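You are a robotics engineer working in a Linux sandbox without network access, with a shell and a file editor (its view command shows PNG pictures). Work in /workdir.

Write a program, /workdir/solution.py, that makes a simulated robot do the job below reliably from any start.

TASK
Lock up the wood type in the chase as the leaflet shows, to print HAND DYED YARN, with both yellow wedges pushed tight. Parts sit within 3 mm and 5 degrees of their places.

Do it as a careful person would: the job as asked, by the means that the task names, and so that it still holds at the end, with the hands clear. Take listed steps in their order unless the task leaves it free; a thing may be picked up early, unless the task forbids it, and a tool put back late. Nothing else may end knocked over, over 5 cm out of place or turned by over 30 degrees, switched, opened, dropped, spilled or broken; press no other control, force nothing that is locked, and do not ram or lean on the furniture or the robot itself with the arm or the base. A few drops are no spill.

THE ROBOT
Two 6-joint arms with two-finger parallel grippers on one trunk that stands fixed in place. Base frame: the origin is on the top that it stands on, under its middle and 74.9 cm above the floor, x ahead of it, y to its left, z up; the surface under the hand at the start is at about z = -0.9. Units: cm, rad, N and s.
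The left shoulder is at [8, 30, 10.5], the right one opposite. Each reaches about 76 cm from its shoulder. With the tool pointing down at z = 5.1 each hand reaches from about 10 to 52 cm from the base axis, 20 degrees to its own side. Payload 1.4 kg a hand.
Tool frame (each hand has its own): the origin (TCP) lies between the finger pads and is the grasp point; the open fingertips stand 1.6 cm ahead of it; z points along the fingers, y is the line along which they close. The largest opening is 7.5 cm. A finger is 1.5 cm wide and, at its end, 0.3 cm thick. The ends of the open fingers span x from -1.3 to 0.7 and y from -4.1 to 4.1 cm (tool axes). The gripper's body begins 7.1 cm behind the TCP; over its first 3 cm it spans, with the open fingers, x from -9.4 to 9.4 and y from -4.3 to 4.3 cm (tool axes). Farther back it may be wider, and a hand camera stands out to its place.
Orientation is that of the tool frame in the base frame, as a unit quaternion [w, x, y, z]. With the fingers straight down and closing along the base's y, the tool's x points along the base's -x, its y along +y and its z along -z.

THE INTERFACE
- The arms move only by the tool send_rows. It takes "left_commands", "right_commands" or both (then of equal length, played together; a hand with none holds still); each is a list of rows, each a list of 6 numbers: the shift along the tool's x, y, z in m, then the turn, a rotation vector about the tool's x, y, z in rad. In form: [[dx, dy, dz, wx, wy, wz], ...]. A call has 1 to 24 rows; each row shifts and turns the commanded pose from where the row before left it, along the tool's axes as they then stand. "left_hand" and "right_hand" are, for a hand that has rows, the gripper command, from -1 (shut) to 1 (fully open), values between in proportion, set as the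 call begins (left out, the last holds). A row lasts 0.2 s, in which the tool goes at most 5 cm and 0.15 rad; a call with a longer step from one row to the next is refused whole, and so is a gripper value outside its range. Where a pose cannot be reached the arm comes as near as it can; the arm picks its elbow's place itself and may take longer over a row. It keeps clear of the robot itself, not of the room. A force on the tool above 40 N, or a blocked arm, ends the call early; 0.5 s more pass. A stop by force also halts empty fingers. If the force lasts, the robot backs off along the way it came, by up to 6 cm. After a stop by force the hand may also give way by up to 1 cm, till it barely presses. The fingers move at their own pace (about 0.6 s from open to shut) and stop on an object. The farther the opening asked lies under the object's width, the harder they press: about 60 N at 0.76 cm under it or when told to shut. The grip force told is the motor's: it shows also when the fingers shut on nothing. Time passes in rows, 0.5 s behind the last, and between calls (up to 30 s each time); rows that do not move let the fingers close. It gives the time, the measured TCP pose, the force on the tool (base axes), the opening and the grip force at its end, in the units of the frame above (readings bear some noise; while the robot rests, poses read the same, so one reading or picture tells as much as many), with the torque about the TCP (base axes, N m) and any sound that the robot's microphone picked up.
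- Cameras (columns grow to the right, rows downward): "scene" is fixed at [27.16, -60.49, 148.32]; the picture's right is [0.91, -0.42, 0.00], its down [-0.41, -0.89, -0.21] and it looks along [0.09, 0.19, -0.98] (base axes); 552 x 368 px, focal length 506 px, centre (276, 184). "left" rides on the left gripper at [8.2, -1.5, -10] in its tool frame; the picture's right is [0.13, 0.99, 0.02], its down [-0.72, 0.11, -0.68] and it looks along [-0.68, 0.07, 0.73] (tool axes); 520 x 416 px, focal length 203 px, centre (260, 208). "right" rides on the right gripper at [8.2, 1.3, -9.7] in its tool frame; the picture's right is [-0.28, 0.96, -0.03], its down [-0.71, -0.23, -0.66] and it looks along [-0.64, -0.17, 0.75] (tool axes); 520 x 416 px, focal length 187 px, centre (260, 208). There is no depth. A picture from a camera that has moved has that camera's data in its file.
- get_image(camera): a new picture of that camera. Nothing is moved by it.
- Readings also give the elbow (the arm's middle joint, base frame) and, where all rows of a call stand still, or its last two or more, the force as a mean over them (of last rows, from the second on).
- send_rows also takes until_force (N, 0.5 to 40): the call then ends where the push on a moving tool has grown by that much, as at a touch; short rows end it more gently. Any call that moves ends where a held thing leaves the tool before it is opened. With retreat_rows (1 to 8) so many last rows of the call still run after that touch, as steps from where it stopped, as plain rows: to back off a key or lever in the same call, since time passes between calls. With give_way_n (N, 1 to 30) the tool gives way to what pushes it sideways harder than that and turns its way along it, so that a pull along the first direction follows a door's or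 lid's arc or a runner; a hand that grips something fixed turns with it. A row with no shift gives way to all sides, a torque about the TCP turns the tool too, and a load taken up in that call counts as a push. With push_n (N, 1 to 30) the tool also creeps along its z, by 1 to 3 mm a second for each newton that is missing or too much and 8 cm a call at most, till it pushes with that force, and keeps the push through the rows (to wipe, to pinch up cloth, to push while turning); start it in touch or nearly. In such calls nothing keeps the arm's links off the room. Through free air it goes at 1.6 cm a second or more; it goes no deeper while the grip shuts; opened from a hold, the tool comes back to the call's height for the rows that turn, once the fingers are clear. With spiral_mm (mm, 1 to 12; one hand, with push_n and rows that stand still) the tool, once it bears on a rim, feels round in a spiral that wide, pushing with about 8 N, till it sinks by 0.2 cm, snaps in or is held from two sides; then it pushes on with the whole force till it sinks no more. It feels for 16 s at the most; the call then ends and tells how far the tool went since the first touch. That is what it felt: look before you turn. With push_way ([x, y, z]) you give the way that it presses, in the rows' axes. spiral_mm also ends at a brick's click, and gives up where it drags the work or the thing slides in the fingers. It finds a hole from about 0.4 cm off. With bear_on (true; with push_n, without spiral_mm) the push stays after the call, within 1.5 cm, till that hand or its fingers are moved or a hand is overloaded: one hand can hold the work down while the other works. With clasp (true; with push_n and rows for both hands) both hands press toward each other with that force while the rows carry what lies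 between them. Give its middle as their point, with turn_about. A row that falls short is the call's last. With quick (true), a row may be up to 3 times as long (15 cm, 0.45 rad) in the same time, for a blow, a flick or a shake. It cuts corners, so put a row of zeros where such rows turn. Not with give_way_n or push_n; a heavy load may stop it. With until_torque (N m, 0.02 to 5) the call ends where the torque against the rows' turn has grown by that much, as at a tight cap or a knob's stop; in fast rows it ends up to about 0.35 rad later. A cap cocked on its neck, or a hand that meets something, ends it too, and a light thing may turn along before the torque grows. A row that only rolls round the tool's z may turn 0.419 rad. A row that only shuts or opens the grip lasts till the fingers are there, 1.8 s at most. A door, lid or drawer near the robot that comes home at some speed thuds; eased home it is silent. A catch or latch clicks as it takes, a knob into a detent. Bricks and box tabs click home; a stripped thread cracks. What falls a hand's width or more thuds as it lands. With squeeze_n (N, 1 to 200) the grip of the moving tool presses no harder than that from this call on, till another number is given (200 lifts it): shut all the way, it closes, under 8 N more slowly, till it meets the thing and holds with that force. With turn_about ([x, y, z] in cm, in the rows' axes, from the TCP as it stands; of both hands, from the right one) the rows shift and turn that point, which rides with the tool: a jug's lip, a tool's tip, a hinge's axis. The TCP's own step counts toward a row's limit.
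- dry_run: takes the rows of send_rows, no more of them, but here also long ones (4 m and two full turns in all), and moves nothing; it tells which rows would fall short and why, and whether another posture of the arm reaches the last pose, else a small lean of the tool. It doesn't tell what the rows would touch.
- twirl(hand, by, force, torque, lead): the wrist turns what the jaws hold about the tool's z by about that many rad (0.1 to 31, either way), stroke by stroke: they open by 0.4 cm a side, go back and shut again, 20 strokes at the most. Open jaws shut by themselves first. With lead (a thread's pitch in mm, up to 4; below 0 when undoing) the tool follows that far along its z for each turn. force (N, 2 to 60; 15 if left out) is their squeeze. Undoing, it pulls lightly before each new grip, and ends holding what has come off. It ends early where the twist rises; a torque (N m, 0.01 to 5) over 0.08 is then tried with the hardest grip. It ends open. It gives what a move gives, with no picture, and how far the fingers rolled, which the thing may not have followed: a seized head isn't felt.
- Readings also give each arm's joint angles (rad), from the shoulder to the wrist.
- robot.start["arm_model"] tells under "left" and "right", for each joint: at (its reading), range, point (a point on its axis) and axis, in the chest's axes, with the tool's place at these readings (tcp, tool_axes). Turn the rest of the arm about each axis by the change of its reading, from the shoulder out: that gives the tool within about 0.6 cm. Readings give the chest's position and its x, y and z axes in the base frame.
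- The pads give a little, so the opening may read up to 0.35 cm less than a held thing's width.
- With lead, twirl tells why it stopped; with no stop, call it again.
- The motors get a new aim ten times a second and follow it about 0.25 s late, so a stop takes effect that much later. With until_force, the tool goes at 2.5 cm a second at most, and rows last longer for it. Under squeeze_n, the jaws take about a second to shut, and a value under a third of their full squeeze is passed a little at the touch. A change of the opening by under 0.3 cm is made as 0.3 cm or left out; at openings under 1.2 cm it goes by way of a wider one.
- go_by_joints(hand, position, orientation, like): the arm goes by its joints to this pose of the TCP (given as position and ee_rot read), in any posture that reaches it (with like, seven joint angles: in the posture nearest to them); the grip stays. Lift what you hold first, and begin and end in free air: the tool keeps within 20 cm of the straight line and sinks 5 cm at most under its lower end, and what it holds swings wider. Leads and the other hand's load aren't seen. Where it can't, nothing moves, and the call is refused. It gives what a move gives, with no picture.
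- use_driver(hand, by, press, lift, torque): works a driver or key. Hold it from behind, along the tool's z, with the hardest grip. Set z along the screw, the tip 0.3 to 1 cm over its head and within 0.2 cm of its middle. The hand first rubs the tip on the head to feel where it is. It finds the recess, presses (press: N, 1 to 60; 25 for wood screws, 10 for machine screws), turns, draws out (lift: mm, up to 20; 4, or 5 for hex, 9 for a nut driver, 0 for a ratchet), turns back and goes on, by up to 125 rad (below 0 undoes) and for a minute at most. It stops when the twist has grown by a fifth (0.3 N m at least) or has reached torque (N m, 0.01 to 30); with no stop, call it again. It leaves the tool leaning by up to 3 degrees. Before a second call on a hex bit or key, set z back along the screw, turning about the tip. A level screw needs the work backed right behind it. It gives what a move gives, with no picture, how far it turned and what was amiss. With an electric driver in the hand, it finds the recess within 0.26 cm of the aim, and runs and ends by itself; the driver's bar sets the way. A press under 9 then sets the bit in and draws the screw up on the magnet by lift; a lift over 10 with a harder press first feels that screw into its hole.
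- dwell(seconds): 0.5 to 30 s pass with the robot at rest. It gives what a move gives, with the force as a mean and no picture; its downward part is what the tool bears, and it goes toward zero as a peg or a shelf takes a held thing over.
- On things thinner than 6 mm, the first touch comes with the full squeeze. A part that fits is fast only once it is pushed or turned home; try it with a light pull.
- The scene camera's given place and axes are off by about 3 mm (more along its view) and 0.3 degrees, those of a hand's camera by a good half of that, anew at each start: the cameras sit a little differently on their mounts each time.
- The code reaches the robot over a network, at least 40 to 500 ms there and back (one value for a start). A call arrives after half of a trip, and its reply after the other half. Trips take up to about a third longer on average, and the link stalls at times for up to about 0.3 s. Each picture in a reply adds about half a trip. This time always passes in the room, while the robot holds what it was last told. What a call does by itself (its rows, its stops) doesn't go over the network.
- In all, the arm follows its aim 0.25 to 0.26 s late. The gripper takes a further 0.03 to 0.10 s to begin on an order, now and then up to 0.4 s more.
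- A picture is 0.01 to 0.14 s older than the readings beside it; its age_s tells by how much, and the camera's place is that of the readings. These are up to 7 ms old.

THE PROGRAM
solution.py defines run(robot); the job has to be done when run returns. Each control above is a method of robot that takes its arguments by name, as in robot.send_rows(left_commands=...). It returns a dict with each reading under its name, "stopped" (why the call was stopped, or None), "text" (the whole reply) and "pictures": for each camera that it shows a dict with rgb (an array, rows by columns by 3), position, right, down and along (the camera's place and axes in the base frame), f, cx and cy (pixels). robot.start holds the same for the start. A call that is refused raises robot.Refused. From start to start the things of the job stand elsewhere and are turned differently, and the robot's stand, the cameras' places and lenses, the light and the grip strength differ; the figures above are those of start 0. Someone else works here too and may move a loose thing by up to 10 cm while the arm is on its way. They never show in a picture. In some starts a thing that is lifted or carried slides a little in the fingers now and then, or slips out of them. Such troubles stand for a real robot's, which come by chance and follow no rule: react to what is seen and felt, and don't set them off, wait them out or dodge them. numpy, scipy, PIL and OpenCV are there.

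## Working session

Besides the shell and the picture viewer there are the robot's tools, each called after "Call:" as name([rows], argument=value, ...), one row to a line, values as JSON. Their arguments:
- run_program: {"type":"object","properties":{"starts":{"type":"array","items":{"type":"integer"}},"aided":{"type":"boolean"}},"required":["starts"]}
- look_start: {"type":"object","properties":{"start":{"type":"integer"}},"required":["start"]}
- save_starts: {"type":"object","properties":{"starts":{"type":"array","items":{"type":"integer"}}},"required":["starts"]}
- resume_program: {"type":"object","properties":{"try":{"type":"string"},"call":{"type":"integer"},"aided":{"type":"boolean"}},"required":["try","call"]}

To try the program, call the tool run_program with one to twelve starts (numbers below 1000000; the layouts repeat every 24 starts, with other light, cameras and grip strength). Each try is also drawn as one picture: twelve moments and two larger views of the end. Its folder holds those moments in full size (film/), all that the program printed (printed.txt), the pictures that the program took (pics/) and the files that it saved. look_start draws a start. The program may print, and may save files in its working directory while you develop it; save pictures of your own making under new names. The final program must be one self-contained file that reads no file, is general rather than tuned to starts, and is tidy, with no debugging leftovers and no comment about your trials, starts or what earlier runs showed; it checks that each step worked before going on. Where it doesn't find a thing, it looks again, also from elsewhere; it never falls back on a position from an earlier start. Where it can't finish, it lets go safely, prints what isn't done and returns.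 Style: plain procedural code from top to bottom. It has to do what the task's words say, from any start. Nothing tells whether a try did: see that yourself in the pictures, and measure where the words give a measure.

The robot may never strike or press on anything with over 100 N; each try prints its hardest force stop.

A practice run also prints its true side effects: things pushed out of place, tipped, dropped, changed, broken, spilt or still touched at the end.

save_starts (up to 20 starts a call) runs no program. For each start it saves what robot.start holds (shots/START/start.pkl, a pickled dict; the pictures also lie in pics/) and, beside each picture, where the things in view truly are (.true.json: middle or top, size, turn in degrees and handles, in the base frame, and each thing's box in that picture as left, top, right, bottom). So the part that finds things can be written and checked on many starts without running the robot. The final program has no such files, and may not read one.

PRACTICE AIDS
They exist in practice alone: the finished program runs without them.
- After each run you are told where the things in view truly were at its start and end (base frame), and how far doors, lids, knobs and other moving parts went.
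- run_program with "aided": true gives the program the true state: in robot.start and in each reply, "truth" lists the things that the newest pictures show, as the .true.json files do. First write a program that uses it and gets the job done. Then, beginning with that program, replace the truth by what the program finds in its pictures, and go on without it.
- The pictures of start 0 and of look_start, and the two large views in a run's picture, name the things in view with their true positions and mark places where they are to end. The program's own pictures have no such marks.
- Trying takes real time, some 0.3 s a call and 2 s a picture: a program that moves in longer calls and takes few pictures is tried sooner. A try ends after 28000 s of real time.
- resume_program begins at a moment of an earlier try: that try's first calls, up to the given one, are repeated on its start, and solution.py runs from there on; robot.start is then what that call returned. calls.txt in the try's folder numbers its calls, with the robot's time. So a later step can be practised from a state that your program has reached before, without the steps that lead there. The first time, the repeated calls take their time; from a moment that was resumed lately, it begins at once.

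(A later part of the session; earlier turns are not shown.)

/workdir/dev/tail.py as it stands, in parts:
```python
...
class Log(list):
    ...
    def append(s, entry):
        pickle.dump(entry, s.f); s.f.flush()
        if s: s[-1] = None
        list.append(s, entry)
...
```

View /workdir/v/a.png

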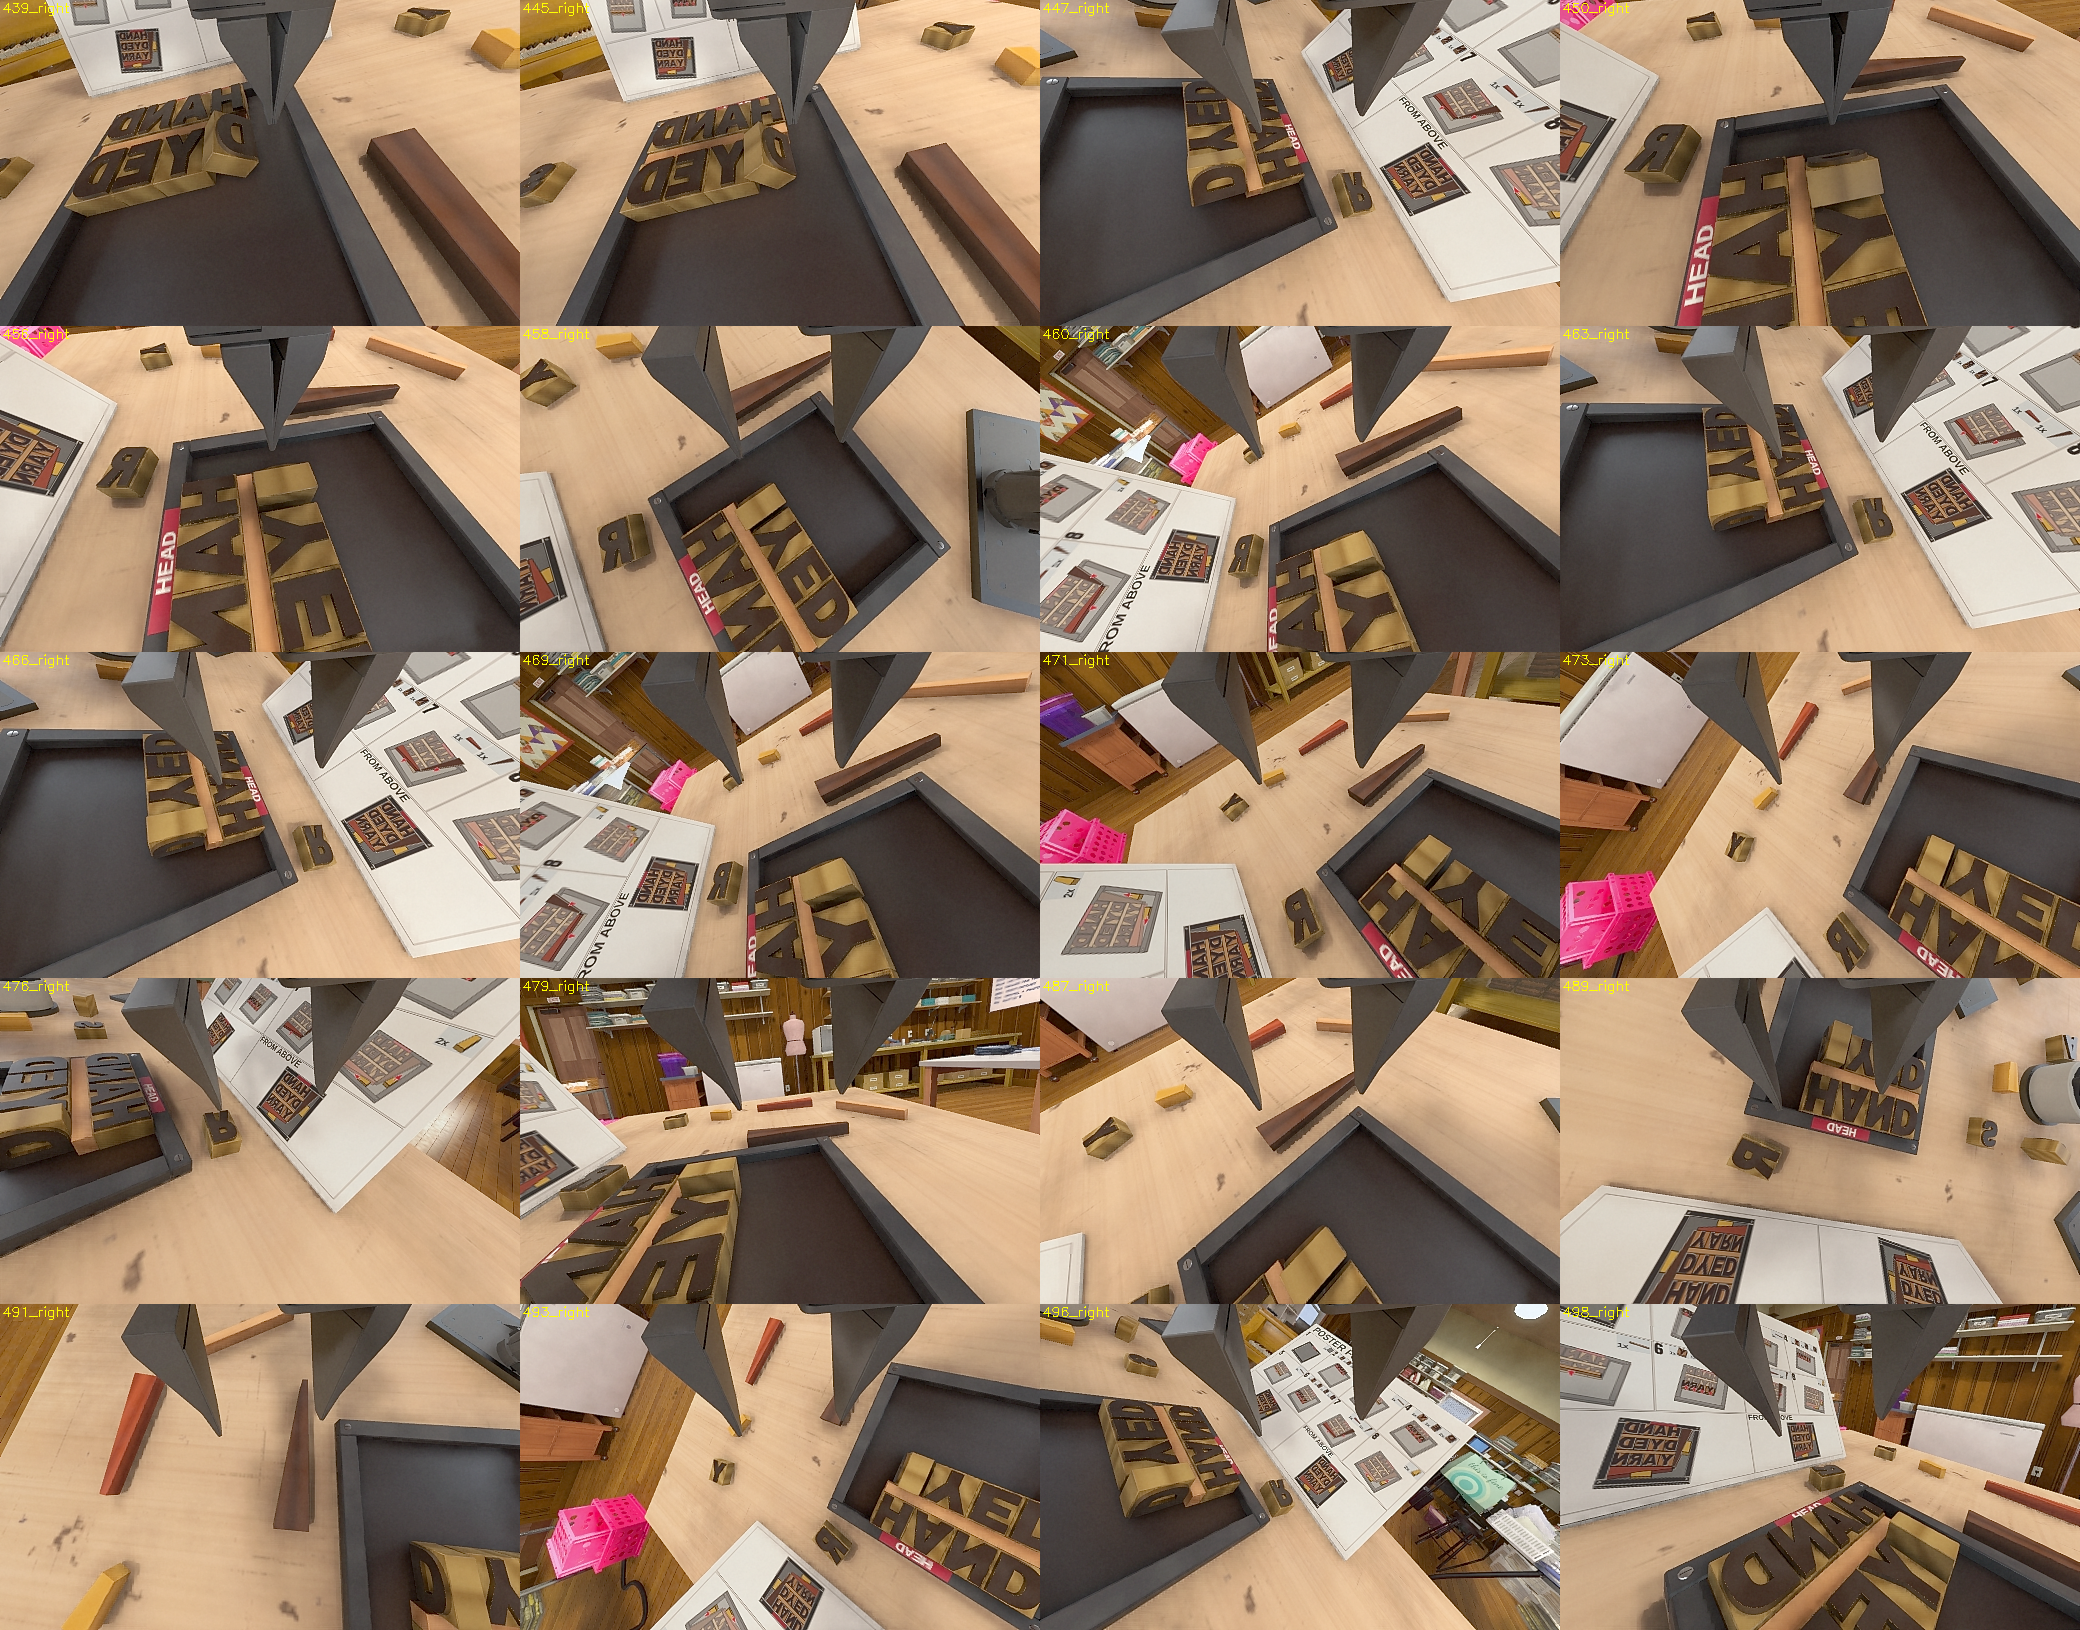

